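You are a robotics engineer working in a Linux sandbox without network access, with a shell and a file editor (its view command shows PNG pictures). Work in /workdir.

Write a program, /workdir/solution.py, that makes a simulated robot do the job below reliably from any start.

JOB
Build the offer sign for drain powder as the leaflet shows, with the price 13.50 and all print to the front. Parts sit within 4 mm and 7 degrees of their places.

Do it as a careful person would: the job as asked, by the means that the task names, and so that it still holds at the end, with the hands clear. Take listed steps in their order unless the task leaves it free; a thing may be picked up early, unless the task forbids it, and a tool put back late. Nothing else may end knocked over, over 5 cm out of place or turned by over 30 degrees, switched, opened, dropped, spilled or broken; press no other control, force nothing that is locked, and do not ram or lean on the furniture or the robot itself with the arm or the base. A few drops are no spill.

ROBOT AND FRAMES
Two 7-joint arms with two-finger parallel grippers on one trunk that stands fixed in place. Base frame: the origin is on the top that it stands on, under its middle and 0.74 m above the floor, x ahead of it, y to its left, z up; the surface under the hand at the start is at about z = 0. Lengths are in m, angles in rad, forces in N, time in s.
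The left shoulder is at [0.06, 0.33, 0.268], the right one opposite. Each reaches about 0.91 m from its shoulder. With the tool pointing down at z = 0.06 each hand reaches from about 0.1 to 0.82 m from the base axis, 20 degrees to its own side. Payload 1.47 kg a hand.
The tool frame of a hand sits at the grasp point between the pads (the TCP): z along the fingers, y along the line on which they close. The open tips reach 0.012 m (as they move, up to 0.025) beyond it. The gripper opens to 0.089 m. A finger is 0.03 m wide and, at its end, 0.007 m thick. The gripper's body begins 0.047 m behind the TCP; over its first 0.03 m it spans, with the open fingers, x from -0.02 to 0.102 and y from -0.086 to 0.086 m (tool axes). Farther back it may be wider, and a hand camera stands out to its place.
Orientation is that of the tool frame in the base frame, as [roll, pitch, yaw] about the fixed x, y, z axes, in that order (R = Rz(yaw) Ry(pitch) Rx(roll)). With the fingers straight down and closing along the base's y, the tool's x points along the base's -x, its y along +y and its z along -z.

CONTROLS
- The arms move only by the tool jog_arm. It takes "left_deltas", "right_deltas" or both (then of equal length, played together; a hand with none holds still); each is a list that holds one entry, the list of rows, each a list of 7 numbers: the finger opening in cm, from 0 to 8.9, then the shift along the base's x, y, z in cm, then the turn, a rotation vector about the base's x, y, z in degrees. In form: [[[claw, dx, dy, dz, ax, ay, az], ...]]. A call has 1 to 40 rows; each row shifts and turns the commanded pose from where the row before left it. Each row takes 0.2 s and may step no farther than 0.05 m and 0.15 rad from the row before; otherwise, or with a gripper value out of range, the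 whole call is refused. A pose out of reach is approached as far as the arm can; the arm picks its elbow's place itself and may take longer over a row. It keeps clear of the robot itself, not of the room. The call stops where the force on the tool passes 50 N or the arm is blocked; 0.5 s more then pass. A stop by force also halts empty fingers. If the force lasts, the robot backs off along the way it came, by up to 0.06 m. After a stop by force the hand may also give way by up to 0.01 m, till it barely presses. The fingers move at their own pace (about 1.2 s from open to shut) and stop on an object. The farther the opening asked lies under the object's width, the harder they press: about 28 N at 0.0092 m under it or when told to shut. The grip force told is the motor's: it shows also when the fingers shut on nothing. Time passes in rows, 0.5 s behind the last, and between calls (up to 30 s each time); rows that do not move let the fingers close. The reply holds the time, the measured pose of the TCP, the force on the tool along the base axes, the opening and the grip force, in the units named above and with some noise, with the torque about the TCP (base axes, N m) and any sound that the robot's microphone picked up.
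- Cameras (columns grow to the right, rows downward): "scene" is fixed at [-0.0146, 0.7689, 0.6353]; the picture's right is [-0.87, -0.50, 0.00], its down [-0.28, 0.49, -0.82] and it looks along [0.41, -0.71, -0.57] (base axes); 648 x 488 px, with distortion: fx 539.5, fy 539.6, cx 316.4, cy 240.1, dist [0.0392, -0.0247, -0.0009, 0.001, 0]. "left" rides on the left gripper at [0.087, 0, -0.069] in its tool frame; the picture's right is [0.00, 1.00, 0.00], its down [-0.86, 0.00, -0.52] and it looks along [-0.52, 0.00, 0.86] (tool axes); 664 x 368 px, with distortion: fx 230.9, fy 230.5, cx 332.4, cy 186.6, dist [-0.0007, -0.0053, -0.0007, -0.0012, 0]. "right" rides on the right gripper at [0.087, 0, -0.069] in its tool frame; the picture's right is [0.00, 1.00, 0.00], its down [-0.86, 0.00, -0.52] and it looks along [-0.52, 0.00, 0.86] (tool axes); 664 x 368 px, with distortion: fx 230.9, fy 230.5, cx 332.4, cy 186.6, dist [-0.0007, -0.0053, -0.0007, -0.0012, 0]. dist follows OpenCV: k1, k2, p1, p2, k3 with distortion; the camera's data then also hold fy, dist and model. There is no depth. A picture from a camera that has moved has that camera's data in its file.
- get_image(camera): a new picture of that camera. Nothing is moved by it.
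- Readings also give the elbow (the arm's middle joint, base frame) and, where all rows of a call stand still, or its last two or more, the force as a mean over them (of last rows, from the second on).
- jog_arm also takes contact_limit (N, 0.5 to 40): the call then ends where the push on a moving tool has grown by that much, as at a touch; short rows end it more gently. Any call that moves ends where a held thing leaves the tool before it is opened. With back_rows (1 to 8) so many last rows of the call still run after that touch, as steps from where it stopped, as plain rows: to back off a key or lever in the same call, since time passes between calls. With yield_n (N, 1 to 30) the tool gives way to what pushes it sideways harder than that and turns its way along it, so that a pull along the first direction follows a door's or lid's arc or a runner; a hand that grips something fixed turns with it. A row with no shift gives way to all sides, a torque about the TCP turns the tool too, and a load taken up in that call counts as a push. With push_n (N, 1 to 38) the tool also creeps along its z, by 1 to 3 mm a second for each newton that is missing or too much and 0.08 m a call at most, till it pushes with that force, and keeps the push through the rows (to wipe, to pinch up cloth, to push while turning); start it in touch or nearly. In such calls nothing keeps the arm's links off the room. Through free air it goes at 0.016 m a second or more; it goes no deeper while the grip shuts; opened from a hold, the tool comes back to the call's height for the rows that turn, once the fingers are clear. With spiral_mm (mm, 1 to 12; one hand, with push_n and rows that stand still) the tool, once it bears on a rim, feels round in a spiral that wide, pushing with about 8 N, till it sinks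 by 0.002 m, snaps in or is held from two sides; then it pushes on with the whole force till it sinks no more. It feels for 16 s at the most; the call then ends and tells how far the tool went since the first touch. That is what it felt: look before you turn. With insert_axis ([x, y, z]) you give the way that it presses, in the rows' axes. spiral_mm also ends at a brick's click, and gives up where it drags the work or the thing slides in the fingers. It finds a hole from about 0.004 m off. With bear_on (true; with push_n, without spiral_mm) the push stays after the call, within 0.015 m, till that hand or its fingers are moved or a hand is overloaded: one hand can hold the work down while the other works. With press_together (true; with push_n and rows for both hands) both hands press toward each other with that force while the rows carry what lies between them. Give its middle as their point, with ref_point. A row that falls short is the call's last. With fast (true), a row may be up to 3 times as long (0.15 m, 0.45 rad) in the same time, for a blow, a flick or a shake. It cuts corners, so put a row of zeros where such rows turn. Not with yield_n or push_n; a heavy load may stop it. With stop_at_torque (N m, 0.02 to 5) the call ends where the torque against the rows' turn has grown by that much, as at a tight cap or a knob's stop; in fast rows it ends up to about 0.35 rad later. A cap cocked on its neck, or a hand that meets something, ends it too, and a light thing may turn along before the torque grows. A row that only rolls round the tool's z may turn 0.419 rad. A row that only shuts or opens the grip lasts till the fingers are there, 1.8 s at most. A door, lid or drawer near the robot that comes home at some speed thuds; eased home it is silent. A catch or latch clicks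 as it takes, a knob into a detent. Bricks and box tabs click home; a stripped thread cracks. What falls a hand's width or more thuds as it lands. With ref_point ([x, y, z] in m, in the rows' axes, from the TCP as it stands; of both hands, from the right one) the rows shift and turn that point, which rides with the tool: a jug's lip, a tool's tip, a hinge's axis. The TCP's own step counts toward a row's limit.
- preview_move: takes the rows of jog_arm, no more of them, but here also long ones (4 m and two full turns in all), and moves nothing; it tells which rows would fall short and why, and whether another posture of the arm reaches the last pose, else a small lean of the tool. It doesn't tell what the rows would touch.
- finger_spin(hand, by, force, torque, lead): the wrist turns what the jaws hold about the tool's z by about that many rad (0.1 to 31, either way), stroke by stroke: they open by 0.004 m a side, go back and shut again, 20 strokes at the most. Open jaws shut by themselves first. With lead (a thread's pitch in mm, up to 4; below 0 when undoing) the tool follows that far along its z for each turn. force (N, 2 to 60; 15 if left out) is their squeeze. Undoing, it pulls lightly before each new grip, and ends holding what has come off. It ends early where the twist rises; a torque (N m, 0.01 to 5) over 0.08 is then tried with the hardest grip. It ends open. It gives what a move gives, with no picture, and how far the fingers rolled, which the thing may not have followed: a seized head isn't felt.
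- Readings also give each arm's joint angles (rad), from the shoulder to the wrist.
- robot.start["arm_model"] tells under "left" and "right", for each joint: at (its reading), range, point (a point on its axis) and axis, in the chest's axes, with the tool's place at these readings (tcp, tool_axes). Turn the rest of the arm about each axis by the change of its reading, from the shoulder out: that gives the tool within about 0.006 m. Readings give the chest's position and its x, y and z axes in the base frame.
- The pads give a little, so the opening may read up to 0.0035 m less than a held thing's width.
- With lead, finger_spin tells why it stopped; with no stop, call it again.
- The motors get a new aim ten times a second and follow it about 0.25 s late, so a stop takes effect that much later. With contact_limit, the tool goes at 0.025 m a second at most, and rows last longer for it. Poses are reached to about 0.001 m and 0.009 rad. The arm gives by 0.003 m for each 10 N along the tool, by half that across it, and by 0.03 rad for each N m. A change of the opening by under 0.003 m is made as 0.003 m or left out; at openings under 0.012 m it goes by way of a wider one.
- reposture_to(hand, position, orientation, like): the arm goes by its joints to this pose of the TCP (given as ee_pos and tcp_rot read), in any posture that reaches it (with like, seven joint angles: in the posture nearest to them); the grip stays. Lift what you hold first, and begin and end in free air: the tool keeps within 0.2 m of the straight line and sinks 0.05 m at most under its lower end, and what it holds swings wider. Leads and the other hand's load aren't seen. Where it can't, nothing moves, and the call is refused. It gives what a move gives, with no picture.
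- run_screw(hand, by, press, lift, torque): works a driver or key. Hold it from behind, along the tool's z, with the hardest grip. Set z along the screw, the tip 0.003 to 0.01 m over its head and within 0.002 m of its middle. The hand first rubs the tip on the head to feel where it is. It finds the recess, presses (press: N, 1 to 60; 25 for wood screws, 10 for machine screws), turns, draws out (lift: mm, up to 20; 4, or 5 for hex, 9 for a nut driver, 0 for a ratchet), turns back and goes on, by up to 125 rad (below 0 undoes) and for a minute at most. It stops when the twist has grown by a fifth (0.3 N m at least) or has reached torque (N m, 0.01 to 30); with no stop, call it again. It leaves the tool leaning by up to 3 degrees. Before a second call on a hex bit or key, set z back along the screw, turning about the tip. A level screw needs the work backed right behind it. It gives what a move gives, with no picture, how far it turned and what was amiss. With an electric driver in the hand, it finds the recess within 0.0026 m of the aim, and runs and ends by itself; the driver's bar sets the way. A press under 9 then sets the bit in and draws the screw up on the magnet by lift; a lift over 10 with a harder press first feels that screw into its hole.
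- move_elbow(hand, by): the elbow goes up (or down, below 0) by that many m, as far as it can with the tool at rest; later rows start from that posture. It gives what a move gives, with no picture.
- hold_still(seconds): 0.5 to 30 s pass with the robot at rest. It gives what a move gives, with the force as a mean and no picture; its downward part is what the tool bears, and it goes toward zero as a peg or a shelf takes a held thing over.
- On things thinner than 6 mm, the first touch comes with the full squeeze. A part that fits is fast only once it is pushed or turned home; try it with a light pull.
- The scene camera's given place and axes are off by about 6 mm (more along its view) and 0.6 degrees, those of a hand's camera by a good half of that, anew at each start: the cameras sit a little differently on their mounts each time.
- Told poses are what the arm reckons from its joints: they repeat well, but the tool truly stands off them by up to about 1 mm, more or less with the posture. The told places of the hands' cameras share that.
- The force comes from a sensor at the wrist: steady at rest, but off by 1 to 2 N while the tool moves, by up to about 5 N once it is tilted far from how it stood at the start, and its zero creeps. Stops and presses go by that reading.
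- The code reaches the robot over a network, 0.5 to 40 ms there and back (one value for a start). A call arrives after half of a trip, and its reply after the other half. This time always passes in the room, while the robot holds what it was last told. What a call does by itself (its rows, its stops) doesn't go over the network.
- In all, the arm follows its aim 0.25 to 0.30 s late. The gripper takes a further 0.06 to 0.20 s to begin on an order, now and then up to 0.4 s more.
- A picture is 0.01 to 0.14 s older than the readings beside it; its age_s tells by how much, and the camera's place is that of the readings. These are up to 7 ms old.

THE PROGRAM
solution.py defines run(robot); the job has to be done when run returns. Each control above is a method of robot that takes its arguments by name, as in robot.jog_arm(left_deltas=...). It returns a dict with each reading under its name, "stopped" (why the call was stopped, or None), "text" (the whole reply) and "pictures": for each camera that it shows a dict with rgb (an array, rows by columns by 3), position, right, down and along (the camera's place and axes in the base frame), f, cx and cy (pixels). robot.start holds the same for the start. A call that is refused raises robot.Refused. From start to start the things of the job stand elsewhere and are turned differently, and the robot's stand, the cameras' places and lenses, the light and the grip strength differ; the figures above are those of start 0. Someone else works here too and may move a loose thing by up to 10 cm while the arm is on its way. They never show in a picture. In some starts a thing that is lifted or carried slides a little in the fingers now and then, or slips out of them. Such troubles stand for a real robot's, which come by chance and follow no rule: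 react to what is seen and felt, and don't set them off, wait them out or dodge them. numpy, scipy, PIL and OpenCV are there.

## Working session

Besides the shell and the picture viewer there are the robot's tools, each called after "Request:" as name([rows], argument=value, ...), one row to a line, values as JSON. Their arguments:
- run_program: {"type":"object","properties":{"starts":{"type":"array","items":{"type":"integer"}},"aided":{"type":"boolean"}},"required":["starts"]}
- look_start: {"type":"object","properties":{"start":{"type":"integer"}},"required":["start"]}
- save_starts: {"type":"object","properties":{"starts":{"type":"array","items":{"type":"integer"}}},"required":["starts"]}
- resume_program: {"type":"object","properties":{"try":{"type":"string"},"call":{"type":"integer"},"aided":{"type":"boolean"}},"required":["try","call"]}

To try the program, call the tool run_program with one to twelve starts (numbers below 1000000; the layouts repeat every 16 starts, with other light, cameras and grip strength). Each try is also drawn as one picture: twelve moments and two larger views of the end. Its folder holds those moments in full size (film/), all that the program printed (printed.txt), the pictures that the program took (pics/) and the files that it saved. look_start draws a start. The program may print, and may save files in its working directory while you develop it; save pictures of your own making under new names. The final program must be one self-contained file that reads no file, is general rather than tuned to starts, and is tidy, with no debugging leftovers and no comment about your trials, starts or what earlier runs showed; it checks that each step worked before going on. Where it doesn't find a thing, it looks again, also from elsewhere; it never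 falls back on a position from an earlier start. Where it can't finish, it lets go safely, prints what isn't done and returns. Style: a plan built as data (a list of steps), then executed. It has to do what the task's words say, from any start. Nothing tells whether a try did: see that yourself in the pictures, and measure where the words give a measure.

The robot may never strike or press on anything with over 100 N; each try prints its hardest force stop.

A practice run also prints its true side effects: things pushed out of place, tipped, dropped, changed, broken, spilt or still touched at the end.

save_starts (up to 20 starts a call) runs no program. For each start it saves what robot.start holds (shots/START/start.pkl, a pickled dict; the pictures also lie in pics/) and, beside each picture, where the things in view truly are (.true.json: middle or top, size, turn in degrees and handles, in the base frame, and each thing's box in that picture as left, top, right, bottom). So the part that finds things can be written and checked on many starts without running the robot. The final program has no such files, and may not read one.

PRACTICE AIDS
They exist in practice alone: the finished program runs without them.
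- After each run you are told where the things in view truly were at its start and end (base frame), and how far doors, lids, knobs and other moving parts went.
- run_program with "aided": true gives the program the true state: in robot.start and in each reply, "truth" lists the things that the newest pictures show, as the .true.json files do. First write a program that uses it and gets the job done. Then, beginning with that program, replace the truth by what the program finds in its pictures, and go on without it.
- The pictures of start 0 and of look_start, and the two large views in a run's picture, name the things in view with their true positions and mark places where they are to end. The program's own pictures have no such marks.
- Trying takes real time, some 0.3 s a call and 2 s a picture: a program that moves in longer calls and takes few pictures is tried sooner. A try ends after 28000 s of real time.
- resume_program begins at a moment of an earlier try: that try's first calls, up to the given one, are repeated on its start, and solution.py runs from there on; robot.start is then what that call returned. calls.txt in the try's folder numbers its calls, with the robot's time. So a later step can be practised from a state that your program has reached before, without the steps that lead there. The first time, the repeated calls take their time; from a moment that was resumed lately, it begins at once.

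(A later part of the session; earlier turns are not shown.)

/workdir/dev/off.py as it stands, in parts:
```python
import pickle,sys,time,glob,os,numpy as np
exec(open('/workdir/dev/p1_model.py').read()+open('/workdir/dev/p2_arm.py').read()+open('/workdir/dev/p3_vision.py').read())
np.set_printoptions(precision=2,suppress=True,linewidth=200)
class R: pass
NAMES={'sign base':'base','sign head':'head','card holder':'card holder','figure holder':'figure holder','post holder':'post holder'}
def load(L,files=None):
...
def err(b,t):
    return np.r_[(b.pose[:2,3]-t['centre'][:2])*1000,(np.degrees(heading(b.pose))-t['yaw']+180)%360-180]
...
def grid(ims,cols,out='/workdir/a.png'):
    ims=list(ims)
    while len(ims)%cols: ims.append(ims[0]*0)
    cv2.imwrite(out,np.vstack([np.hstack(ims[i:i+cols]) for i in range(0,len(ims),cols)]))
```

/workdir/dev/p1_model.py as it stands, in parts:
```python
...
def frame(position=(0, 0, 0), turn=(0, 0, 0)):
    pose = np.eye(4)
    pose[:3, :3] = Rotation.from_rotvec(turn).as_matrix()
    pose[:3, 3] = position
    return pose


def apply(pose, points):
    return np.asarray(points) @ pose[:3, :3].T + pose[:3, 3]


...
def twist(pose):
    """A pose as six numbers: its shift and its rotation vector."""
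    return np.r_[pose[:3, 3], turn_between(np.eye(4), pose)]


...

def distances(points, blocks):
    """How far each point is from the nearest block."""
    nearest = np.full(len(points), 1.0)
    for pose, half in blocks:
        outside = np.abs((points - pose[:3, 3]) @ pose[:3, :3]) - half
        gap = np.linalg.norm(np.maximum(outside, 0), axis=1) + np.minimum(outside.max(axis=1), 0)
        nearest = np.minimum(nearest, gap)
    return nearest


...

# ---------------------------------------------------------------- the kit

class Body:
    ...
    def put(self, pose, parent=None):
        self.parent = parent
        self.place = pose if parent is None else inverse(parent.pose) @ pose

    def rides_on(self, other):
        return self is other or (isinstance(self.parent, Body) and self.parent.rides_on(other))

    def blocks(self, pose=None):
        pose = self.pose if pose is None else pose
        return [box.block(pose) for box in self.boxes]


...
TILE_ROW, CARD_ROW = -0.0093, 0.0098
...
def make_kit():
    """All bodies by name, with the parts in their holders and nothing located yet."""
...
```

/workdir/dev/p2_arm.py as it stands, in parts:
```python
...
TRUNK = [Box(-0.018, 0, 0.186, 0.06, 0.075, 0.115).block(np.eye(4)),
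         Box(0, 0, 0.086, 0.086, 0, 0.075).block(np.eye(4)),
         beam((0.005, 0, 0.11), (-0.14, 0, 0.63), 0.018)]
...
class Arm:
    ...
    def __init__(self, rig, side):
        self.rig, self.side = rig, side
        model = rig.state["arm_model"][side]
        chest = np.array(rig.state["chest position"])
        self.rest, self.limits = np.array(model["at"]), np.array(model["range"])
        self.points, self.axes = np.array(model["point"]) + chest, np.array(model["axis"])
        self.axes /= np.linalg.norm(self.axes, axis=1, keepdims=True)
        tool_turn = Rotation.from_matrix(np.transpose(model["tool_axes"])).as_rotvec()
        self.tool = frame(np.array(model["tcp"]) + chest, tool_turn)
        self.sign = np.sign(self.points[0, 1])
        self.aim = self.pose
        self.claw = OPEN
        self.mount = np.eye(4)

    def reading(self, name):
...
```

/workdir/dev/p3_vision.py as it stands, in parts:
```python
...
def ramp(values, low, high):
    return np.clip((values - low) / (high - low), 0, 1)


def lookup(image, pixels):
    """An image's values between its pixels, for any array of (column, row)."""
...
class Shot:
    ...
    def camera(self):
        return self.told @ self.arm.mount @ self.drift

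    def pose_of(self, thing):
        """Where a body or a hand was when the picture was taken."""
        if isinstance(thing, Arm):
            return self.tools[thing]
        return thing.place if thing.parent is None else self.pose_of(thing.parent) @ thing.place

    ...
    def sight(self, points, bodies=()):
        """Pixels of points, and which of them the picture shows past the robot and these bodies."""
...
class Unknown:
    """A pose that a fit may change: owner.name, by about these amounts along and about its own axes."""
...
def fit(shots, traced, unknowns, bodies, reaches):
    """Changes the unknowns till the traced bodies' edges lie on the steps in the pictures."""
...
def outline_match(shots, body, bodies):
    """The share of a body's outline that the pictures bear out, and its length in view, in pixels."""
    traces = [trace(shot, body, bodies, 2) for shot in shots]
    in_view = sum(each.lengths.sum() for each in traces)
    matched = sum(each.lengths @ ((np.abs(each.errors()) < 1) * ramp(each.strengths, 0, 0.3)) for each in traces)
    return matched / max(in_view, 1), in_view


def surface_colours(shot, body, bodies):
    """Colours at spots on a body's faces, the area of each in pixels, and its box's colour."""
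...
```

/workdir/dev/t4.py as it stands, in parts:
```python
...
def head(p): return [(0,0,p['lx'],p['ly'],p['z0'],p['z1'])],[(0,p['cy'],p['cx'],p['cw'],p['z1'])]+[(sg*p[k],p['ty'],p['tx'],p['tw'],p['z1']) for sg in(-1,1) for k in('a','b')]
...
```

View /workdir/a.png

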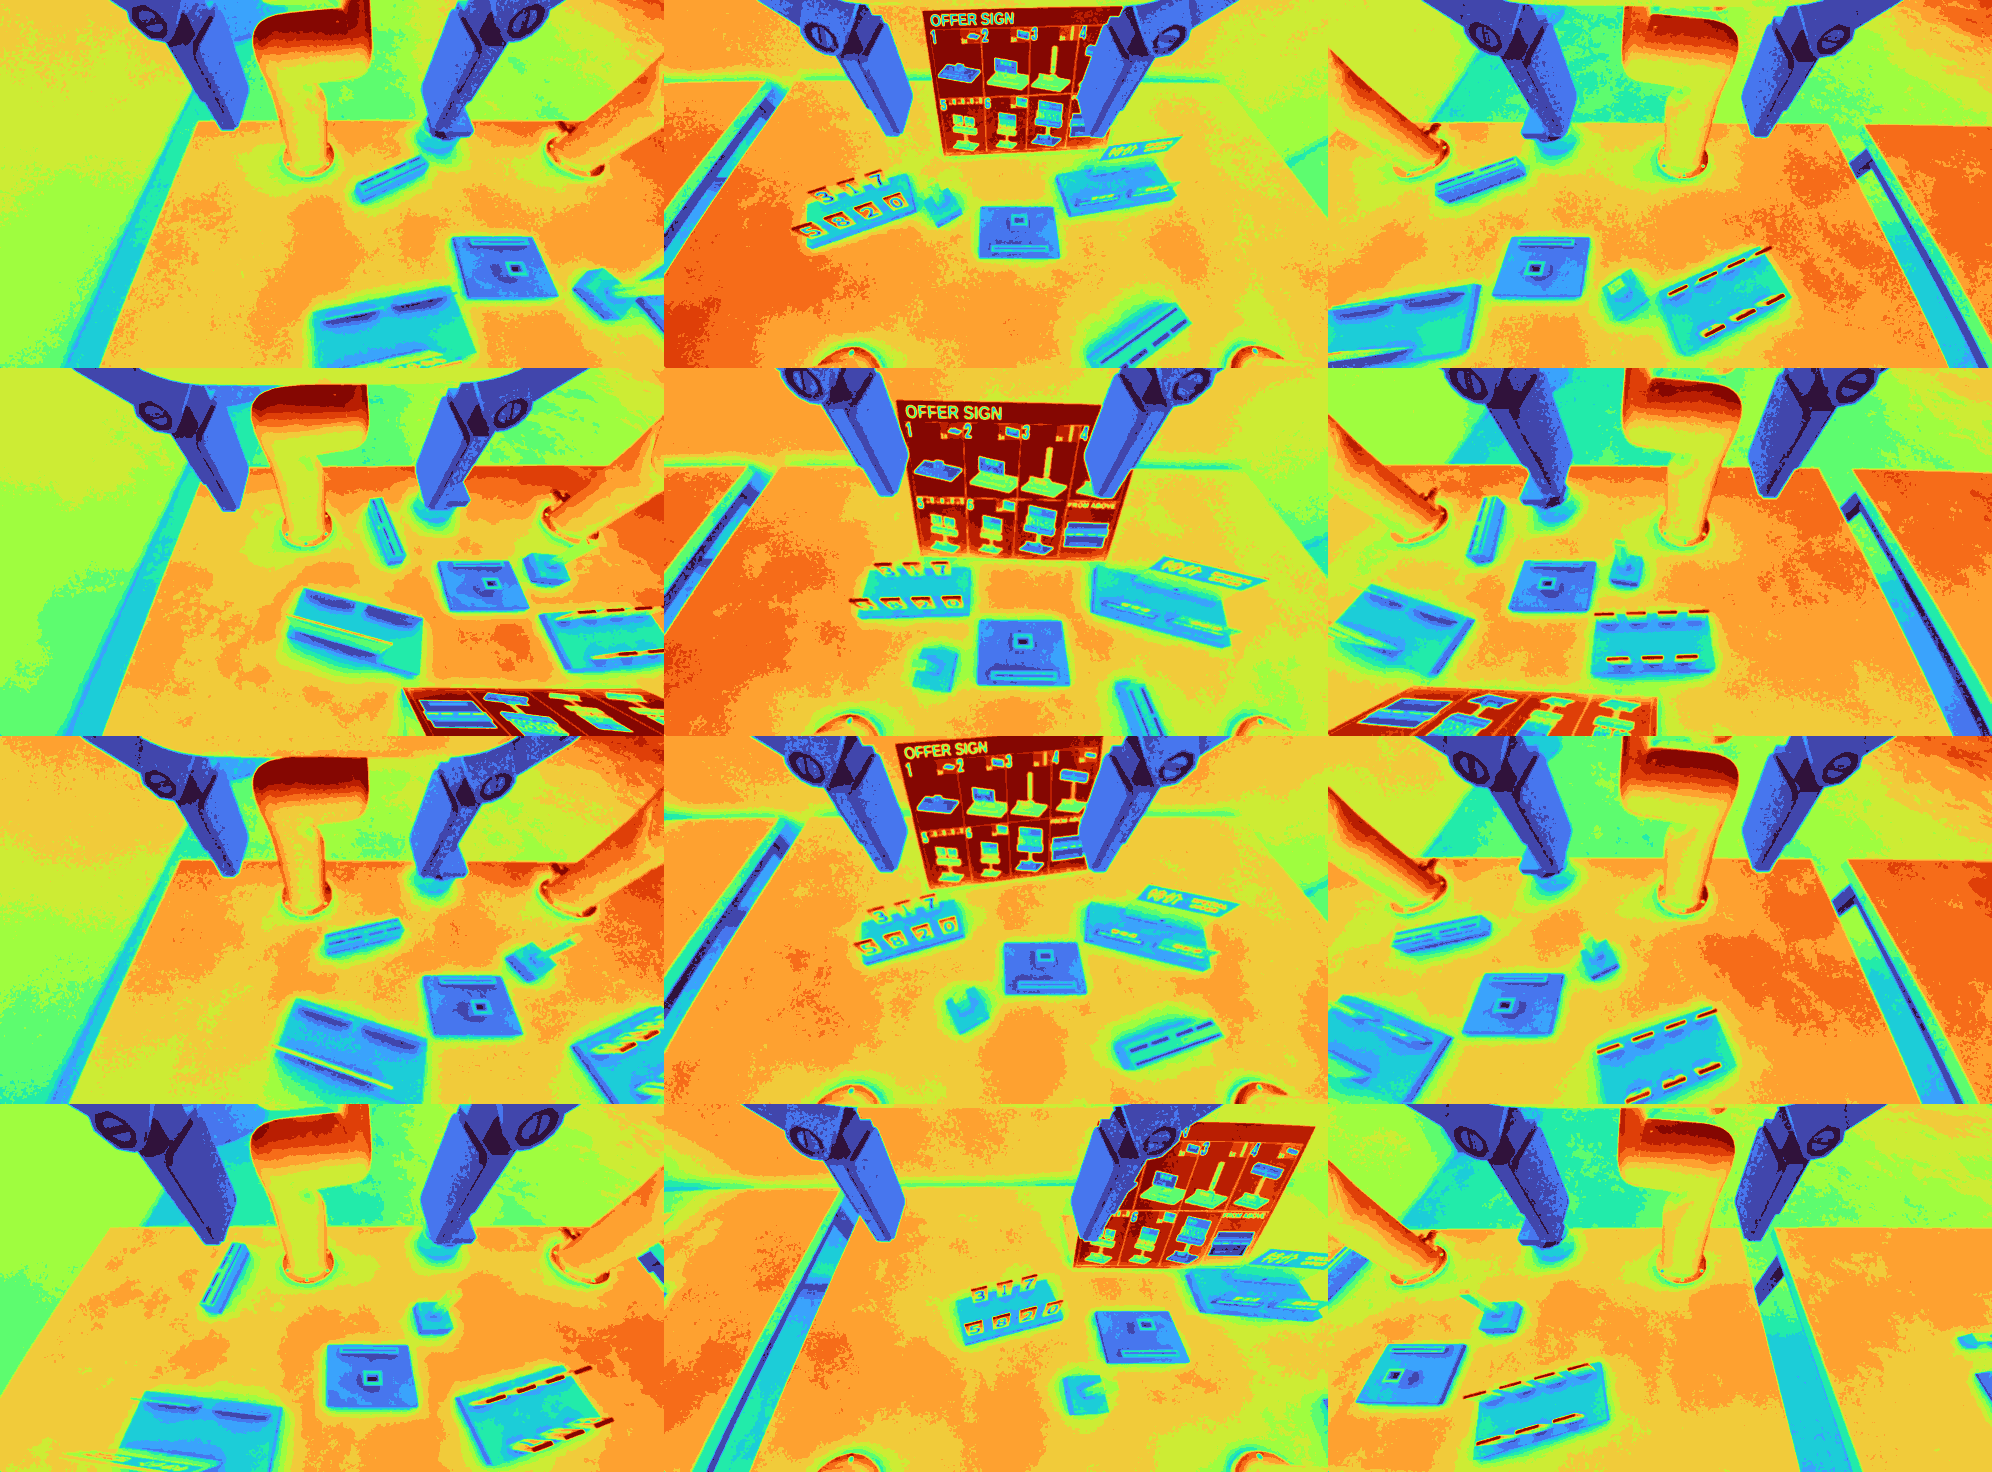

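```bash
cd /workdir && cat >> dev/p3_vision.py <<'EOF'


def likeness(colours, name):
    """From 0 to 1, how well colours go by a name."""
    light = colours.mean(axis=-1)
    red, green, blue = np.moveaxis(np.log(colours + 0.02), -1, 0)
    warm, sunny = red - green, green - blue
    plain = ramp(np.abs(warm), 0.5, 0.25) * ramp(np.abs(sunny), 0.5, 0.25)
    if name == "red":
        return ramp(warm, 0.3, 0.6) * ramp(sunny - warm, 0, -0.3)
    if name == "yellow":
        return ramp(np.maximum(warm, sunny), 0.25, 0.5)
    if name == "printed":
        return ramp(np.abs(warm + 0.03), 0.06, 0.14)
    if name == "dark":
        return plain * ramp(light, 0.7, 0.55)
    if name == "table":
        return plain * ramp(light, 0.55, 0.72) * ramp(light, 1.27, 1.15)
    return plain * ramp(light, 0.45, 0.62)


def colour_match(shots, body, bodies):
    """How well the pictures show a body's colours where it is thought to be; a half if it is unseen."""
    colours, areas, names = map(np.concatenate, zip(*[surface_colours(shot, body, bodies) for shot in shots]))
    matches = []
    for name in {box.colour for box in body.boxes}:
        weights = np.minimum(areas[names == name], 10)
        matches.append((weights @ likeness(colours[names == name], name) + 2.5) / (weights.sum() + 5))
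    return min(matches)


CELL = 0.004
FIELD = np.moveaxis(np.mgrid[-0.1:0.7:CELL, -0.76:0.76:CELL], 0, -1)


def plan_view(shots, height, names, bodies):
    """Maps of a level plane over the table: the weight of each cell's sightings, and its likenesses times that."""
    spots = np.insert(FIELD.reshape(-1, 2), 2, height, axis=1)
    maps = np.zeros((len(names) + 1, len(spots)), np.float32)
    for shot in shots:
        pixels, seen = shot.sight(spots, bodies)
        view = shot.camera[:3, 3] - spots[seen]
        weights = (view[:, 2] / np.linalg.norm(view, axis=1)) ** 3
        colours = lookup(shot.image, pixels[seen])
        maps[:, seen] += [weights] + [weights * likeness(colours, name) for name in names]
    return maps.reshape(-1, *FIELD.shape[:2])


def candidates(shots, body, bodies, count):
    """The poses, up to a half turn, where the table shows the most of a patch like the body's foot."""
    foot = body.boxes[0]
    weight, own, table = plan_view(shots, foot.top, (foot.colour, "table"), bodies)
    yaws = np.radians(np.arange(0, 180, 5))
    span = int(np.hypot(foot.width, foot.depth) / 2 / CELL) + 6
    dx, dy = np.mgrid[-span:span + 1, -span:span + 1] * CELL
    scores = np.ones((len(yaws), *weight.shape), np.float32)
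    for score, yaw in zip(scores, yaws):
        outside = np.maximum(np.abs(dx * np.cos(yaw) + dy * np.sin(yaw)) - foot.width / 2,
                             np.abs(dy * np.cos(yaw) - dx * np.sin(yaw)) - foot.depth / 2)
        inside = ramp(outside, CELL / 2, -CELL / 2)
        for region, wanted in [(inside, own), ((1 - inside) * (outside < 0.014), table)]:
            kernel = (region / region.sum()).astype(np.float32)
            score *= cv2.filter2D(wanted, -1, kernel) / (cv2.filter2D(weight, -1, kernel) + 0.04)
    poses = []
    for _ in range(count):
        turn, row, column = np.unravel_index(scores.argmax(), scores.shape)
        if scores[turn, row, column] > 0.1:
            poses.append(frame((*FIELD[row, column], 0), (0, 0, yaws[turn])))
        scores[:, np.linalg.norm(FIELD - FIELD[row, column], axis=2) < 0.04] = 0
    return poses


def bridge_contrast(shots, head, bodies):
    """How much lighter the middle of the head's front row is than that of its slotted back row."""
    spots = np.array([(x, y, head.boxes[0].top) for y in (TILE_ROW, CARD_ROW) for x in (-0.003, 0, 0.003)])
    contrast = 0.0
    for shot in shots:
        pixels, seen = shot.sight(apply(shot.pose_of(head), spots), bodies)
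        if seen.all():
            front, back = lookup(shot.image, pixels)[:, 0].reshape(2, 3).mean(axis=1)
            contrast += np.log((front + 0.02) / (back + 0.02))
    return contrast


# ---------------------------------------------------------------- the table

WIDE, NARROW = (12, 8, 5, 3, 2), (3, 2, 1.5, 1.5)


def on_table(body, millimetres=10, degrees=6):
    return Unknown(body, "place", (millimetres, millimetres, 0), (0, 0, degrees))


class Scene:
    """What is known of the things on the table."""

    def __init__(self):
        self.kit = make_kit()

    @property
    def bodies(self):
        return [body for body in self.kit.values() if body.located]

    def load_of(self, body):
        """The body and all that rides on it."""
        return [each for each in self.kit.values() if each.rides_on(body)]

    def rating(self, shots, body):
        """From 0 to 1, how well the pictures bear out a body with its load."""
        bodies = self.bodies
        outline, in_view = outline_match(shots, body, bodies)
        parts = [colour_match(shots, part, bodies) * (0.5 + 0.5 * outline_match(shots, part, bodies)[0])
                 for part in self.load_of(body) if part is not body]
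        return (outline * ramp(in_view, 20, 60) * colour_match(shots, body, bodies)
                * (0.4 + 0.6 * np.mean(parts or [1])))

    def search(self, shots, body):
        """Seeks a body that stands on the table. Returns its rating; a poor one leaves it unlocated."""
        body.put(None)
        foot = body.boxes[0]
        turns = 4 if foot.width == foot.depth else 2
        best, best_pose = 0.0, None
        for pose in candidates(shots, body, self.bodies, 3):
            for turn in range(turns):
                body.put(pose @ frame(turn=(0, 0, 2 * np.pi * turn / turns)))
                fit(shots, [body], [on_table(body)], self.bodies, WIDE + NARROW[2:])
                rating = self.rating(shots, body)
                if body.name == "head":
                    rating *= 1 if bridge_contrast(shots, body, self.bodies) >= 0 else 0.5
                if rating > best:
                    best, best_pose = rating, body.pose
        body.put(best_pose if best > 0.3 else None)
        return best
EOF
cat > dev/v3.py <<'EOF'
exec(open('/workdir/dev/off.py').read())
for L in map(int,sys.argv[1:]):
    t0=time.time(); rig,shots,truth=load(L); sc=Scene(); S=[shots[n] for n in('right0','right1','left0','left1')]
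    out=[]
    for k,n in NAMES.items():
        r=sc.search(S,sc.kit[n]); out.append(f"{r:.2f} {err(sc.kit[n],truth[k]).round(0) if sc.kit[n].located else 'NONE'}")
    print(L,round(time.time()-t0,1),*out,sep=' | ')
EOF
export OMP_NUM_THREADS=1; python3 dev/v3.py 0 1 2 3 4 5 6 7 > /tmp/o1 & python3 dev/v3.py 8 9 10 11 12 13 14 15 > /tmp/o2; wait; cat /tmp/o1 /tmp/o2
```

```text
0 | 9.4 | 0.47 [-1.  4.  0.] | 0.55 [-2.  5.  0.] | 0.37 [-2.  4. -0.] | 0.31 [3. 1. 0.] | 0.42 [-1.  2. -2.]
1 | 9.9 | 0.64 [ 2. -1. -0.] | 0.55 [ 3.  5. -0.] | 0.44 [-1.  1.  0.] | 0.35 [ 1. -2.  3.] | 0.54 [   5.   -2. -179.]
2 | 9.3 | 0.73 [-1.  0.  0.] | 0.64 [-1. -0. -0.] | 0.15 NONE | 0.41 [-2. -0. -0.] | 0.33 [  1.   2. -14.]
3 | 9.6 | 0.51 [-0.  2. -0.] | 0.40 [   6.   -2. -178.] | 0.60 [ 2. -3.  0.] | 0.59 [-3.  3.  1.] | 0.37 [4. 0. 0.]
4 | 9.6 | 0.52 [ 6.  0. -0.] | 0.51 [6. 0. 0.] | 0.35 [-4.  2.  0.] | 0.37 [-7. -2.  0.] | 0.28 NONE
5 | 9.7 | 0.60 [-3.  0.  0.] | 0.36 [-3. -3.  1.] | 0.32 [ 4. -2. -0.] | 0.45 [-2.  3. -0.] | 0.55 [  -4.    0. -179.]
6 | 9.1 | 0.55 [ 4. -3. -0.] | 0.54 [ 3. -4.  0.] | 0.25 NONE | 0.47 [5. 4. 1.] | 0.34 [ 4.  2. 91.]
7 | 8.8 | 0.55 [-2. -2. -0.] | 0.66 [ 3.  1. -0.] | 0.36 [ 0. -1.  1.] | 0.32 [-0. -3. -1.] | 0.41 [  -2.   -3. -180.]
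8 | 9.3 | 0.66 [ 1.  1. -0.] | 0.58 [-3.  1. -0.] | 0.50 [-1.  2. -1.] | 0.40 [ 2. -0. -0.] | 0.36 [ 1. -0. -0.]
9 | 9.1 | 0.00 NONE | 0.50 [  3.  -5. 180.] | 0.43 [ 5. -3. -0.] | 0.36 [-1.  1. -0.] | 0.43 [ 2. -3.  0.]
10 | 9.6 | 0.58 [-0. -1.  0.] | 0.61 [ 1.  1. -0.] | 0.47 [-0. -3. -0.] | 0.59 [-1. -3. -0.] | 0.42 [   0.   -2. -179.]
11 | 9.1 | 0.00 NONE | 0.67 [ 1.  5. -0.] | 0.23 NONE | 0.36 [-1.  1.  1.] | 0.37 [  1.   0. -94.]
12 | 9.6 | 0.62 [ 1. -2.  0.] | 0.49 [ 1.  2. -0.] | 0.57 [ 1. -1. -0.] | 0.49 [-0. -2.  0.] | 0.54 [   0.   -2. -180.]
13 | 9.6 | 0.46 [ 2. -1. -0.] | 0.70 [ 4.  1. -1.] | 0.38 [ 7.  9. -1.] | 0.40 [   1.    3. -180.] | 0.33 [   1.    5. -179.]
14 | 9.1 | 0.52 [-4. -2.  0.] | 0.64 [-6. -1. -1.] | 0.29 NONE | 0.45 [-6. -2.  0.] | 0.49 [  -4.   -2. -179.]
15 | 9.2 | 0.61 [ 1. -2.  0.] | 0.59 [ 3.  1. -1.] | 0.82 [1. 0. 0.] | 0.47 [-1. -3.  0.] | 0.41 [  1.  -1. 180.]
```

```bash
cd /workdir && python3 - <<'EOF'
s=open('dev/p3_vision.py').read()
s=s.replace('''    poses = []
    for _ in range(count):
        turn, row, column = np.unravel_index(scores.argmax(), scores.shape)
        if scores[turn, row, column] > 0.1:''','''    poses, least = [], max(0.1, 0.5 * scores.max())
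    for _ in range(count):
        turn, row, column = np.unravel_index(scores.argmax(), scores.shape)
        if scores[turn, row, column] > least:''')
s=s.replace('''class Scene:
''','''def drifts(shots):
    """How far each camera may be from its told place: less once its mount is measured."""
    unknowns = []
    for shot in shots:
        shot.drift = np.eye(4)
        unknowns.append(Unknown(shot, "drift", *((0.4, 0.04) if shot.arm.calibrated else (4, 0.4))))
    return unknowns


class Scene:
''')
s=s.replace('''fit(shots, [body], [on_table(body)], self.bodies, WIDE + NARROW[2:])''','''fit(shots, [body], [on_table(body), *drifts(shots)], self.bodies, WIDE + NARROW[2:])''')
s=s.replace('''        body.put(best_pose if best > 0.3 else None)
        return best
''','''        body.put(best_pose if best > 0.3 else None)
        drifts(shots)
        return best

    def calibrate(self, shots, reaches=WIDE + NARROW):
        """Measures how the cameras sit on their hands, from several views of the located things."""
        standing = [body for body in self.bodies if body.parent is None]
        arms = list(dict.fromkeys(shot.arm for shot in shots))
        for arm in arms:
            arm.calibrated = True
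        mounts = [Unknown(arm, "mount", (3, 3, 6), 0.4) for arm in arms]
        for mount in mounts:
            mount.anchor = np.eye(4)
        fit(shots, standing, [*mounts, *drifts(shots), *map(on_table, standing)], self.bodies, reaches)
''')
open('dev/p3_vision.py','w').write(s)
s=open('dev/p2_arm.py').read()
s=s.replace('''        self.mount = np.eye(4)
''','''        self.mount, self.calibrated = np.eye(4), False
''')
open('dev/p2_arm.py','w').write(s)
EOF
cat > dev/v3.py <<'EOF'
exec(open('/workdir/dev/off.py').read())
for L in map(int,sys.argv[1:]):
    t0=time.time(); rig,shots,truth=load(L); sc=Scene(); S=list(shots.values())
    base=sc.kit['base']
    r=sc.search(S[:2],base); out=[f"{r:.2f} {err(base,truth['sign base']).round(0) if base.located else 'NONE'}"]
    if not base.located: print(L,out); continue
    sc.calibrate(S[:5]); sc.calibrate(S[5:]); m0=[twist(a.mount) for a in rig.arms.values()]
    for k,n in list(NAMES.items())[1:]:
        r=sc.search(S,sc.kit[n]); out.append(f"{r:.2f} {err(sc.kit[n],truth[k]).round(0) if sc.kit[n].located else 'NONE'}")
    sc.calibrate(S,NARROW)
    print(L,round(time.time()-t0,1),*out,*[((twist(a.mount)-m)*1000).round(1) for a,m in zip(rig.arms.values(),m0)],sep=' | ')
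    pickle.dump(({n:sc.kit[n].place for n in NAMES.values()},[a.mount for a in rig.arms.values()],[s.drift for s in S]),open(f'/tmp/cal{L}.pkl','wb'))
EOF
export OMP_NUM_THREADS=1; python3 dev/v3.py 0 1 2 3 4 5 6 7 > /tmp/o1 & python3 dev/v3.py 8 9 10 11 12 13 14 15 > /tmp/o2; wait; cat /tmp/o1 /tmp/o2
```

```text
0 | 16.5 | 0.76 [ 0. -1. -0.] | 0.87 [ 0.  1. -0.] | 0.87 [0. 2. 0.] | 0.20 NONE | 0.83 [-1.  0.  0.] | [-1.   0.1 -0.3 -0.2  3.4 -4.8] | [-0.1 -0.6 -0.6 -1.8  0.9 -0.9]
1 | 17.2 | 0.88 [ 3. -2. -0.] | 0.69 [ 1.  0. -0.] | 0.31 [-53. 648. -13.] | 0.92 [1. 0. 0.] | 0.76 [  0.  -0. 180.] | [-0.2  0.  -0.3 -0.5  0.4 -0.6] | [ 0.2  0.1 -0.3 -0.1  0.2 -2.3]
2 | 16.0 | 0.80 [ 1. -0.  0.] | 0.82 [-0.  0. -0.] | 0.82 [0. 0. 1.] | 0.19 NONE | 0.21 NONE | [-0.4  0.4 -0.3  0.7  1.6 -2. ] | [-0.1  0.  -0.3  0.1  0.8 -1.4]
3 | 16.1 | 0.74 [ 1. -1.  0.] | 0.79 [ 1. -1.  0.] | 0.17 NONE | 0.83 [-1. -1.  1.] | 0.76 [   1.    0. -180.] | [-0.2  0.2 -0.8  0.1  0.3 -1.6] | [ 0.   0.1 -0.6 -0.2  0.7 -0.5]
4 | 17.2 | 0.87 [ 2. -3. -0.] | 0.75 [ 0. -1.  0.] | 0.85 [-0. -1.  0.] | 0.72 [-0. -2. -0.] | 0.80 [ 0. -1. -0.] | [-0.8 -1.6 -1.  -3.1  2.5 -3.8] | [ 0.3  0.7 -0.6  1.7 -0.4  0.1]
5 | 17.0 | 0.88 [-1. -0.  0.] | 0.63 [1. 0. 0.] | 0.85 [ 0.  0. -0.] | 0.77 [ 1. -1. -0.] | 0.79 [ 0. -1. -0.] | [ 0.4  0.2 -0.3  0.6 -1.   0.6] | [ 0.5 -0.  -0.2 -0.8 -1.4  0.4]
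6 | 16.9 | 0.78 [ 2. -2. -0.] | 0.78 [ 1. -1. -0.] | 0.83 [ 2. -0.  0.] | 0.76 [-1. -1.  1.] | 0.82 [   1.   -2. -179.] | [-0.9 -0.  -0.3 -0.6  2.2 -0.5] | [ 0.3 -1.6 -1.2 -2.7 -1.8  4. ]
7 | 16.7 | 0.80 [ 1. -2. -0.] | 0.79 [ 0. -0. -0.] | 0.82 [-0.  0.  0.] | 0.77 [-0. -1.  0.] | 0.86 [ 0. -1. -0.] | [ 0.5 -1.4 -0.8 -4.4 -2.5  3.1] | [ 0.5  0.3 -0.3 -0.  -1.7  1.6]
8 | 16.2 | 0.81 [-1. -1.  0.] | 0.93 [-0.  1. -0.] | 0.86 [0. 2. 0.] | 0.78 [-1.  0.  0.] | 0.82 [-0. -0.  0.] | [ 0.2 -0.2 -0.3 -0.7 -0.7  0.5] | [ 0.4 -0.2 -0.3 -0.9 -1.6  1.2]
9 | 17.2 | 0.78 [-4. -2.  0.] | 0.84 [ 0. -0. -0.] | 0.84 [-1.  1.  0.] | 0.84 [-2. -1. -0.] | 0.82 [-0. -1.  0.] | [-0.1 -0.7 -0.7 -2.  -0.2  1.5] | [ 0.6  0.2 -0.2  0.2 -2.6  3.3]
10 | 16.7 | 0.83 [ 2. -1. -1.] | 0.79 [-0. -1. -0.] | 0.84 [-1. -1. -0.] | 0.85 [-1. -2. -0.] | 0.75 [-1. -1.  1.] | [-0.2 -0.1 -0.4 -0.9  1.  -2.1] | [ 0.3 -0.1 -0.2 -0.5 -0.4 -1.1]
11 | 16.4 | 0.86 [-0. -0.  0.] | 0.78 [-0.  1. -0.] | 0.85 [-0.  1. -0.] | 0.77 [-1.  1. -0.] | 0.68 [-0. -0. -0.] | [ 0.1 -0.3 -0.3 -1.3 -0.  -1. ] | [ 0.   0.  -0.  -0.1  0.3 -0.7]
12 | 16.6 | 0.82 [ 1. -0.  0.] | 0.75 [-0.  1. -0.] | 0.84 [-0.  1. -0.] | 0.82 [0. 0. 0.] | 0.77 [0. 0. 0.] | [ 0.1  0.3  0.3  0.9 -0.   0.5] | [-0.4  0.1 -0.4 -0.3  1.5 -2.8]
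13 | 17.2 | 0.73 [-1.  0. -0.] | 0.82 [ 1.  2. -0.] | 0.86 [-0.  1. -0.] | 0.83 [ 0.  0. -0.] | 0.82 [1. 0. 0.] | [ 0.1  0.1 -0.3  0.3  0.2  0.3] | [ 0.2 -0.3 -0.1 -1.5 -0.8  0.8]
14 | 16.2 | 0.84 [-3. -1.  0.] | 0.87 [-1.  1. -0.] | 0.24 NONE | 0.81 [-1. -0.  0.] | 0.76 [ 0. -0.  0.] | [ 0.3 -0.6 -0.2 -1.6 -1.2  2.4] | [ 0.3  0.6  0.1  1.2 -1.4  1.1]
15 | 16.2 | 0.82 [ 1. -2.  0.] | 0.83 [ 2. -0. -0.] | 0.85 [ 1. -1.  0.] | 0.81 [ 0. -0.  0.] | 0.83 [   0.   -2. -180.] | [ 0.4 -0.1 -0.6 -0.9 -2.8  6.1] | [ 0.5  0.1 -0.  -0.  -1.   0.1]
```

```bash
cd /workdir && cat >> dev/off.py <<'EOF'
def loadcal(L):
    rig,shots,truth=load(L); sc=Scene(); P,M,D=pickle.load(open(f'/tmp/cal{L}.pkl','rb'))
    for n,p in P.items(): sc.kit[n].place=p
    for a,m in zip(rig.arms.values(),M): a.mount=m; a.calibrated=True
    return rig,shots,truth,sc
EOF
cat > dev/v4.py <<'EOF'
exec(open('/workdir/dev/off.py').read())
ims=[]
for L,n in [(1,'card holder'),(3,'card holder'),(14,'card holder'),(0,'figure holder'),(2,'figure holder'),(2,'post holder')]:
    rig,shots,truth,sc=loadcal(L); S=list(shots.values()); b=sc.kit[n]; b.put(None)
    if n=='card holder': sc.kit['figure holder'].put(None)
    B=sc.bodies
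    w,own,tab=plan_view(S,b.boxes[0].top,('dark','table'),B)
    ims.append((255*np.dstack([own,tab,w*0])/(w[...,None]+.04)).astype(np.uint8)[::-1,::-1])
    for p in candidates(S,b,B,3):
        b.put(p); e=err(b,truth[n]); o=[]
        for reach in WIDE+NARROW[2:]:
            fit(S,[b],[on_table(b),*drifts(S)],sc.bodies,[reach]); o.append(err(b,truth[n]).round(0))
        print(L,n,e.round(0),*o)
grid([cv2.resize(i,None,fx=1.5,fy=1.5) for i in ims],3)
EOF
OMP_NUM_THREADS=1 python3 dev/v4.py
```

```text
1 card holder [-56. 624. 167.] [-58. 640. 168.] [-54. 649. 168.] [-53. 649. 168.] [-53. 649. 168.] [-53. 649. 168.] [-53. 648. 168.] [-53. 648. 168.]
1 card holder [ -60.  332. -158.] [ -68.  344. -159.] [ -69.  346. -163.] [ -69.  348. -163.] [ -70.  348. -163.] [ -70.  347. -163.] [ -70.  346. -163.] [ -70.  346. -163.]
1 card holder [ -60.  268. -168.] [ -68.  257. -166.] [ -69.  255. -163.] [ -69.  254. -163.] [ -69.  253. -163.] [ -69.  253. -163.] [ -69.  254. -163.] [ -69.  254. -163.]
3 card holder [ 65. 598. 171.] [ 73. 603. 173.] [ 74. 596. 174.] [ 74. 594. 174.] [ 74. 595. 174.] [ 74. 595. 174.] [ 74. 595. 174.] [ 74. 595. 174.]
3 card holder [-19.  34. 166.] [-17.  28. 170.] [-16.  25. 171.] [-16.  24. 172.] [-16.  22. 172.] [-16.  22. 172.] [-16.  22. 172.] [-16.  22. 172.]
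3 card holder [-35. 326. 166.] [-38. 336. 166.] [-38. 338. 166.] [-38. 337. 166.] [-39. 338. 166.] [-40. 338. 166.] [-40. 338. 166.] [-40. 338. 166.]
14 card holder [-104.  592. -176.] [-102.  591. -177.] [ -99.  586. -178.] [ -99.  586. -178.] [ -99.  586. -178.] [ -99.  586. -178.] [-100.  587. -178.] [-100.  587. -178.]
14 card holder [-16.  28. 169.] [-13.  10. 173.] [-11.   1. 174.] [-10.  -1. 175.] [ -9.  -1. 175.] [ -9.  -1. 176.] [ -9.  -1. 176.] [ -8.  -1. 176.]
14 card holder [-48. 304. 169.] [-52. 317. 169.] [-52. 320. 169.] [-53. 321. 169.] [-54. 322. 169.] [-54. 321. 169.] [-54. 321. 169.] [-54. 321. 169.]
0 figure holder [ -35. -361.  163.] [ -42. -368.  160.] [ -46. -368.  158.] [ -47. -368.  158.] [ -48. -369.  158.] [ -48. -369.  158.] [ -48. -369.  158.] [ -48. -369.  158.]
0 figure holder [ -39. -317.  163.] [ -46. -310.  161.] [ -47. -309.  159.] [ -48. -308.  159.] [ -48. -308.  158.] [ -48. -308.  158.] [ -48. -308.  158.] [ -48. -308.  158.]
0 figure holder [  49. -541.  168.] [  52. -548.  168.] [  52. -548.  168.] [  52. -548.  168.] [  52. -548.  168.] [  52. -548.  168.] [  52. -548.  168.] [  52. -548.  168.]
2 figure holder [-108. -246. -179.] [-114. -264.  179.] [-117. -265.  177.] [-118. -265.  176.] [-119. -264.  176.] [-119. -264.  176.] [-119. -264.  176.] [-119. -264.  176.]
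2 figure holder [-332. -182. -139.] [-334. -194. -140.] [-335. -198. -138.] [-333. -201. -137.] [-332. -202. -137.] [-332. -203. -136.] [-331. -203. -136.] [-330. -204. -136.]
2 figure holder [ -72. -486. -179.] [ -81. -498.  178.] [ -86. -499.  175.] [ -87. -499.  175.] [ -87. -499.  175.] [ -87. -499.  175.] [ -87. -499.  175.] [ -87. -499.  175.]
2 post holder [-38.  69. 160.] [-37.  72. 177.] [-36.  73. 178.] [-36.  75. 174.] [-37.  75. 173.] [-37.  75. 175.] [-37.  75. 174.] [-38.  75. 174.]
2 post holder [210. -75. 120.] [201. -69. 119.] [198. -67. 119.] [197. -67. 120.] [197. -67. 120.] [197. -67. 120.] [197. -67. 120.] [197. -67. 120.]
2 post holder [210.  25. 120.] [201.  23. 120.] [198.  20. 121.] [197.  20. 120.] [197.  21. 120.] [196.  21. 120.] [196.  21. 120.] [196.  21. 120.]
```

View /workdir/a.png

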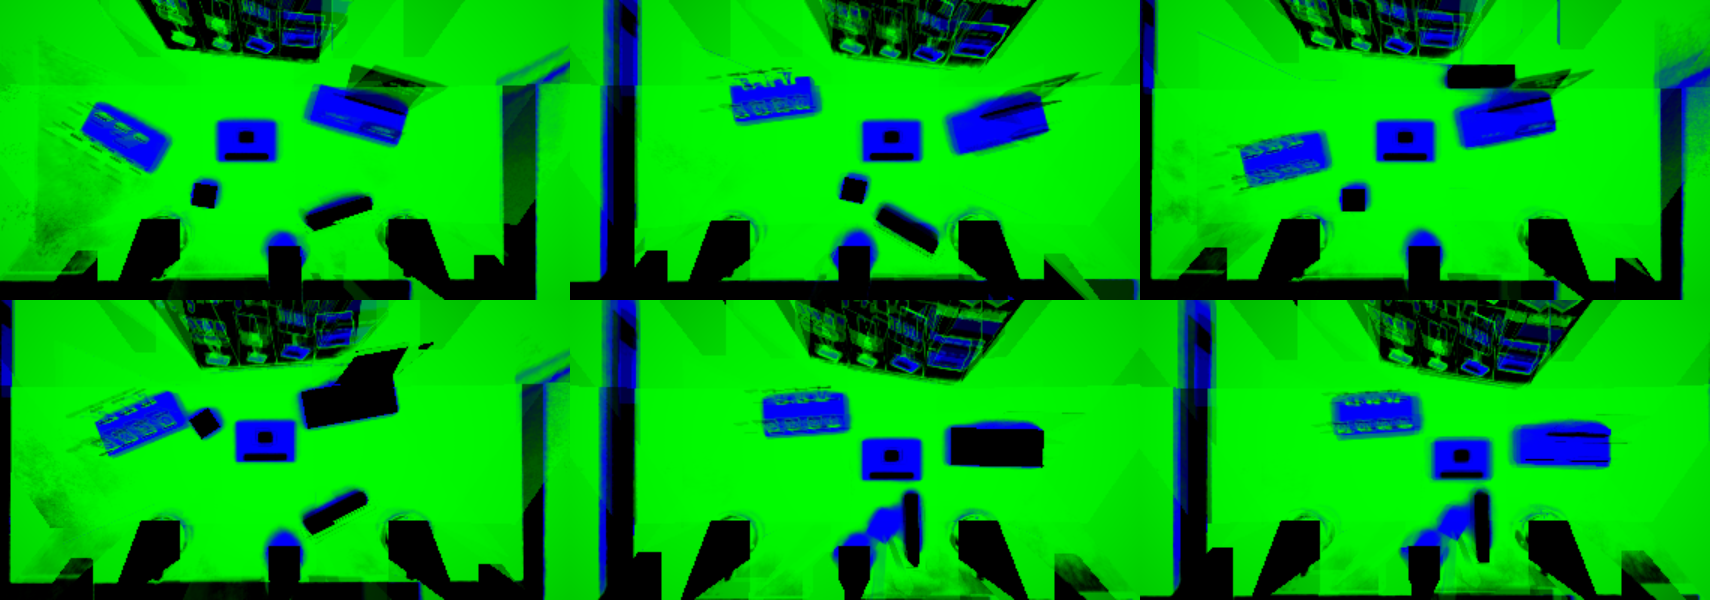

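```bash
cd /workdir && python3 - <<'EOF'
s=open('dev/p1_model.py').read()
a=s.index('def distances'); b=s.index('# ---------------------------------------------------------------- the kit')
s=s[:a]+'''def in_blocks(points, blocks):
    """Points in the axes of every block, and the blocks' half sizes, by axis, block and point."""
    poses, halves = (np.array(each, np.float32) for each in zip(*blocks))
    turns = poses[:, :3, :3].transpose(2, 0, 1)
    local = turns @ np.float32(points).T - (turns * poses[:, :3, 3]).sum(axis=2, keepdims=True)
    return local, halves.T[..., None]


def distances(points, blocks):
    """How far each point is from the nearest block; below 0 inside one."""
    local, halves = in_blocks(points, blocks)
    outside = np.abs(local) - halves
    return (np.linalg.norm(np.maximum(outside, 0), axis=0) + np.minimum(outside.max(axis=0), 0)).min(axis=0)


def hidden(eye, points, blocks):
    """Which points have a block between them and the eye."""
    local, halves = in_blocks(np.vstack([eye, points]), blocks)
    start, ray = local[..., :1], local[..., 1:] - local[..., :1]
    ray[ray == 0] = 1e-9
    low, high = (1e-4 - halves - start) / ray, (halves - 1e-4 - start) / ray
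    enter, leave = np.minimum(low, high).max(axis=0), np.maximum(low, high).min(axis=0)
    return ((enter < leave) & (leave > 0) & (enter < 1)).any(axis=0)


'''+s[b:]
s=s.replace('''    pose = np.eye(4)
    pose[:3, :3] = Rotation.from_rotvec(turn).as_matrix()
''','''    pose = np.eye(4)
    pose[:3, :3] = cv2.Rodrigues(np.array(turn, float))[0]
''')
open('dev/p1_model.py','w').write(s)
s=open('dev/p3_vision.py').read()
s=s.replace('''    weight, own, table = plan_view(shots, foot.top, (foot.colour, "table"), bodies)
''','''    maps = plan_view(shots, foot.top, (foot.colour, "table"), bodies)
    taken = [TRUNK[1]] + [each.blocks()[0] for each in bodies if each.parent is None]
    free = distances(np.insert(FIELD.reshape(-1, 2), 2, 0.01, axis=1), taken) > 0.012
    weight, own, table = maps * free.reshape(FIELD.shape[:2])
''')
s=s.replace('''        for region, wanted in [(inside, own), ((1 - inside) * (outside < 0.014), table)]:
            kernel = (region / region.sum()).astype(np.float32)
            score *= cv2.filter2D(wanted, -1, kernel) / (cv2.filter2D(weight, -1, kernel) + 0.04)
''','''        for region, wanted in [(inside, 0.3 * own + 0.7 * (weight - table)), (inside, weight - table),
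                               ((1 - inside) * (outside < 0.014), table)]:
            kernel = (region / region.sum()).astype(np.float32)
            score *= cv2.filter2D(wanted, -1, kernel) / (cv2.filter2D(weight, -1, kernel) + 0.04)
''')
s=s.replace('best > 0.3','best > 0.45')
open('dev/p3_vision.py','w').write(s)
EOF
export OMP_NUM_THREADS=1; python3 dev/v3.py 0 1 2 3 4 5 6 7 > /tmp/o1 & python3 dev/v3.py 8 9 10 11 12 13 14 15 > /tmp/o2; wait; cat /tmp/o1 /tmp/o2 | cut -d'|' -f1-7; python3 -m cProfile -s tottime dev/v3.py 3 | head -16
```

```text
0 | 9.6 | 0.76 [ 0. -1. -0.] | 0.87 [ 0.  1. -0.] | 0.86 [0. 2. 0.] | 0.63 [-2. -0.  1.] | 0.83 [-1.  0.  0.] 
1 | 9.6 | 0.88 [ 3. -2. -0.] | 0.64 [ 2.  1. -0.] | 0.85 [-0.  1.  0.] | 0.85 [1. 0. 0.] | 0.76 [  0.  -0. 180.] 
2 | 9.9 | 0.80 [ 1. -0.  0.] | 0.82 [-0.  0. -0.] | 0.82 [0. 0. 1.] | 0.76 [ 0. -0. -0.] | 0.14 NONE 
3 | 10.4 | 0.74 [ 1. -0.  0.] | 0.80 [ 1. -1.  0.] | 0.84 [1. 1. 0.] | 0.83 [-1. -1.  1.] | 0.76 [1. 0. 0.] 
4 | 10.1 | 0.87 [ 2. -3. -0.] | 0.75 [ 0. -1.  0.] | 0.85 [-0. -1.  0.] | 0.73 [-0. -2. -0.] | 0.80 [ 0. -1. -0.] 
5 | 10.1 | 0.88 [-1. -0.  0.] | 0.63 [1. 0. 0.] | 0.85 [ 0.  0. -0.] | 0.77 [ 1. -1. -0.] | 0.79 [ 0. -1. -0.] 
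6 | 10.1 | 0.78 [ 2. -2. -0.] | 0.78 [ 1. -1. -0.] | 0.83 [ 2. -0.  0.] | 0.76 [-1. -1.  1.] | 0.82 [   1.   -2. -179.] 
7 | 9.8 | 0.80 [ 1. -2. -0.] | 0.79 [ 0. -0. -0.] | 0.82 [-0.  0.  0.] | 0.77 [-0. -1.  0.] | 0.86 [ 0. -1. -0.] 
8 | 10.1 | 0.81 [-1. -1.  0.] | 0.93 [-0.  1. -0.] | 0.86 [0. 2. 0.] | 0.78 [-1.  0.  0.] | 0.82 [-0. -0.  0.] 
9 | 9.9 | 0.78 [-4. -2.  0.] | 0.84 [ 0. -0. -0.] | 0.84 [-1.  1.  0.] | 0.84 [-2. -1. -0.] | 0.81 [  -0.   -1. -180.] 
10 | 9.9 | 0.83 [ 2. -1. -1.] | 0.79 [-0. -1. -0.] | 0.84 [-1. -1. -0.] | 0.85 [-1. -2. -0.] | 0.75 [-1. -1.  1.] 
11 | 10.2 | 0.86 [-0. -0.  0.] | 0.78 [-0.  1. -0.] | 0.85 [-0.  1. -0.] | 0.77 [-1.  1. -0.] | 0.68 [ 0. -0. -0.] 
12 | 9.3 | 0.82 [ 1. -0.  0.] | 0.75 [-0.  1. -0.] | 0.84 [-0.  1. -0.] | 0.82 [0. 0. 0.] | 0.77 [0. 0. 0.] 
13 | 9.8 | 0.73 [-1.  0. -0.] | 0.82 [ 1.  2. -0.] | 0.86 [-0.  1. -0.] | 0.83 [ 0.  0. -0.] | 0.82 [1. 0. 0.] 
14 | 9.6 | 0.85 [-3. -0.  0.] | 0.87 [-1.  1. -0.] | 0.80 [-0.  1.  0.] | 0.81 [-1. -0.  0.] | 0.76 [   0.   -0. -180.] 
15 | 9.4 | 0.82 [ 1. -2.  0.] | 0.83 [ 2. -0. -0.] | 0.85 [ 1. -1.  0.] | 0.81 [ 0. -0.  0.] | 0.83 [   0.   -2. -180.] 
3 | 12.1 | 0.74 [ 1. -0.  0.] | 0.80 [ 1. -1.  0.] | 0.84 [1. 1. 0.] | 0.83 [-1. -1.  1.] | 0.76 [1. 0. 0.] | [-0.1  0.1 -0.7 -0.2  0.2 -1.6] | [ 0.   0.1 -0.6 -0.1  0.8 -0.3]
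         6791619 function calls (6738537 primitive calls) in 12.569 seconds

   Ordered by: internal time

   ncalls  tottime  percall  cumtime  percall filename:lineno(function)
     1080    3.685    0.003    3.685    0.003 {filter2D}
   109596    0.918    0.000    0.918    0.000 {method 'reduce' of 'numpy.ufunc' objects}
     3506    0.711    0.000    3.150    0.001 <string>:533(trace)
     4650    0.673    0.000    1.287    0.000 <string>:110(hidden)
    16610    0.475    0.000    1.143    0.000 <string>:494(project)
       39    0.471    0.012    5.404    0.139 <string>:588(fit)
    31456    0.260    0.000    0.356    0.000 _index_tricks_impl.py:344(__getitem__)
     4895    0.236    0.000    0.366    0.000 <string>:95(in_blocks)
    54710    0.230    0.000    0.236    0.000 <string>:30(apply)
    69433    0.224    0.000    0.224    0.000 {Rodrigues}
```

```bash
cd /workdir && cat > dev/v4.py <<'EOF'
exec(open('/workdir/dev/off.py').read())
ims=[]
for L,n in [(2,'post holder')]:
    rig,shots,truth,sc=loadcal(L); S=list(shots.values()); b=sc.kit[n]; b.put(None)
    B=sc.bodies
    w,own,tab=plan_view(S,b.boxes[0].top,('dark','table'),B)
    ims.append((255*np.dstack([own,tab,w*0])/(w[...,None]+.04)).astype(np.uint8)[::-1,::-1][100:,120:260])
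    for p in candidates(S,b,B,5):
        b.put(p); e=err(b,truth[n]); o=[]
        for reach in WIDE+NARROW[2:]:
            fit(S,[b],[on_table(b),*drifts(S)],sc.bodies,[reach]); o.append(err(b,truth[n]).round(0))
        print(L,n,e.round(0),*o)
grid([cv2.resize(i,None,fx=5,fy=5) for i in ims],1)
EOF
OMP_NUM_THREADS=1 python3 dev/v4.py
```

```text
2 post holder [-42.  65. 170.] [-48.  67. 176.] [-52.  65. 173.] [-52.  64. 170.] [-51.  64. 169.] [-51.  64. 168.] [-51.  64. 168.] [-51.  64. 168.]
2 post holder [  26.  -11. -175.] [  22.  -12. -177.] [ 23. -13. 180.] [ 23. -13. 180.] [ 23. -13. 179.] [ 23. -13. 179.] [ 22. -13. 179.] [ 22. -13. 179.]
2 post holder [  50.  -71. -160.] [  50.  -66. -155.] [  51.  -64. -148.] [  53.  -63. -148.] [  53.  -64. -152.] [  53.  -64. -150.] [  53.  -63. -149.] [  53.  -63. -148.]
2 post holder [  6. -75. 130.] [  2. -75. 143.] [ -2. -77. 137.] [ -7. -78. 138.] [ -9. -78. 137.] [ -9. -78. 137.] [-10. -78. 137.] [-10. -78. 137.]
2 post holder [ -6.  13. 120.] [ -2.   7. 116.] [  1.   5. 110.] [  2.   4. 104.] [ 2.  1. 96.] [ 1. -0. 91.] [ 1. -0. 90.] [ 1. -0. 90.]
```

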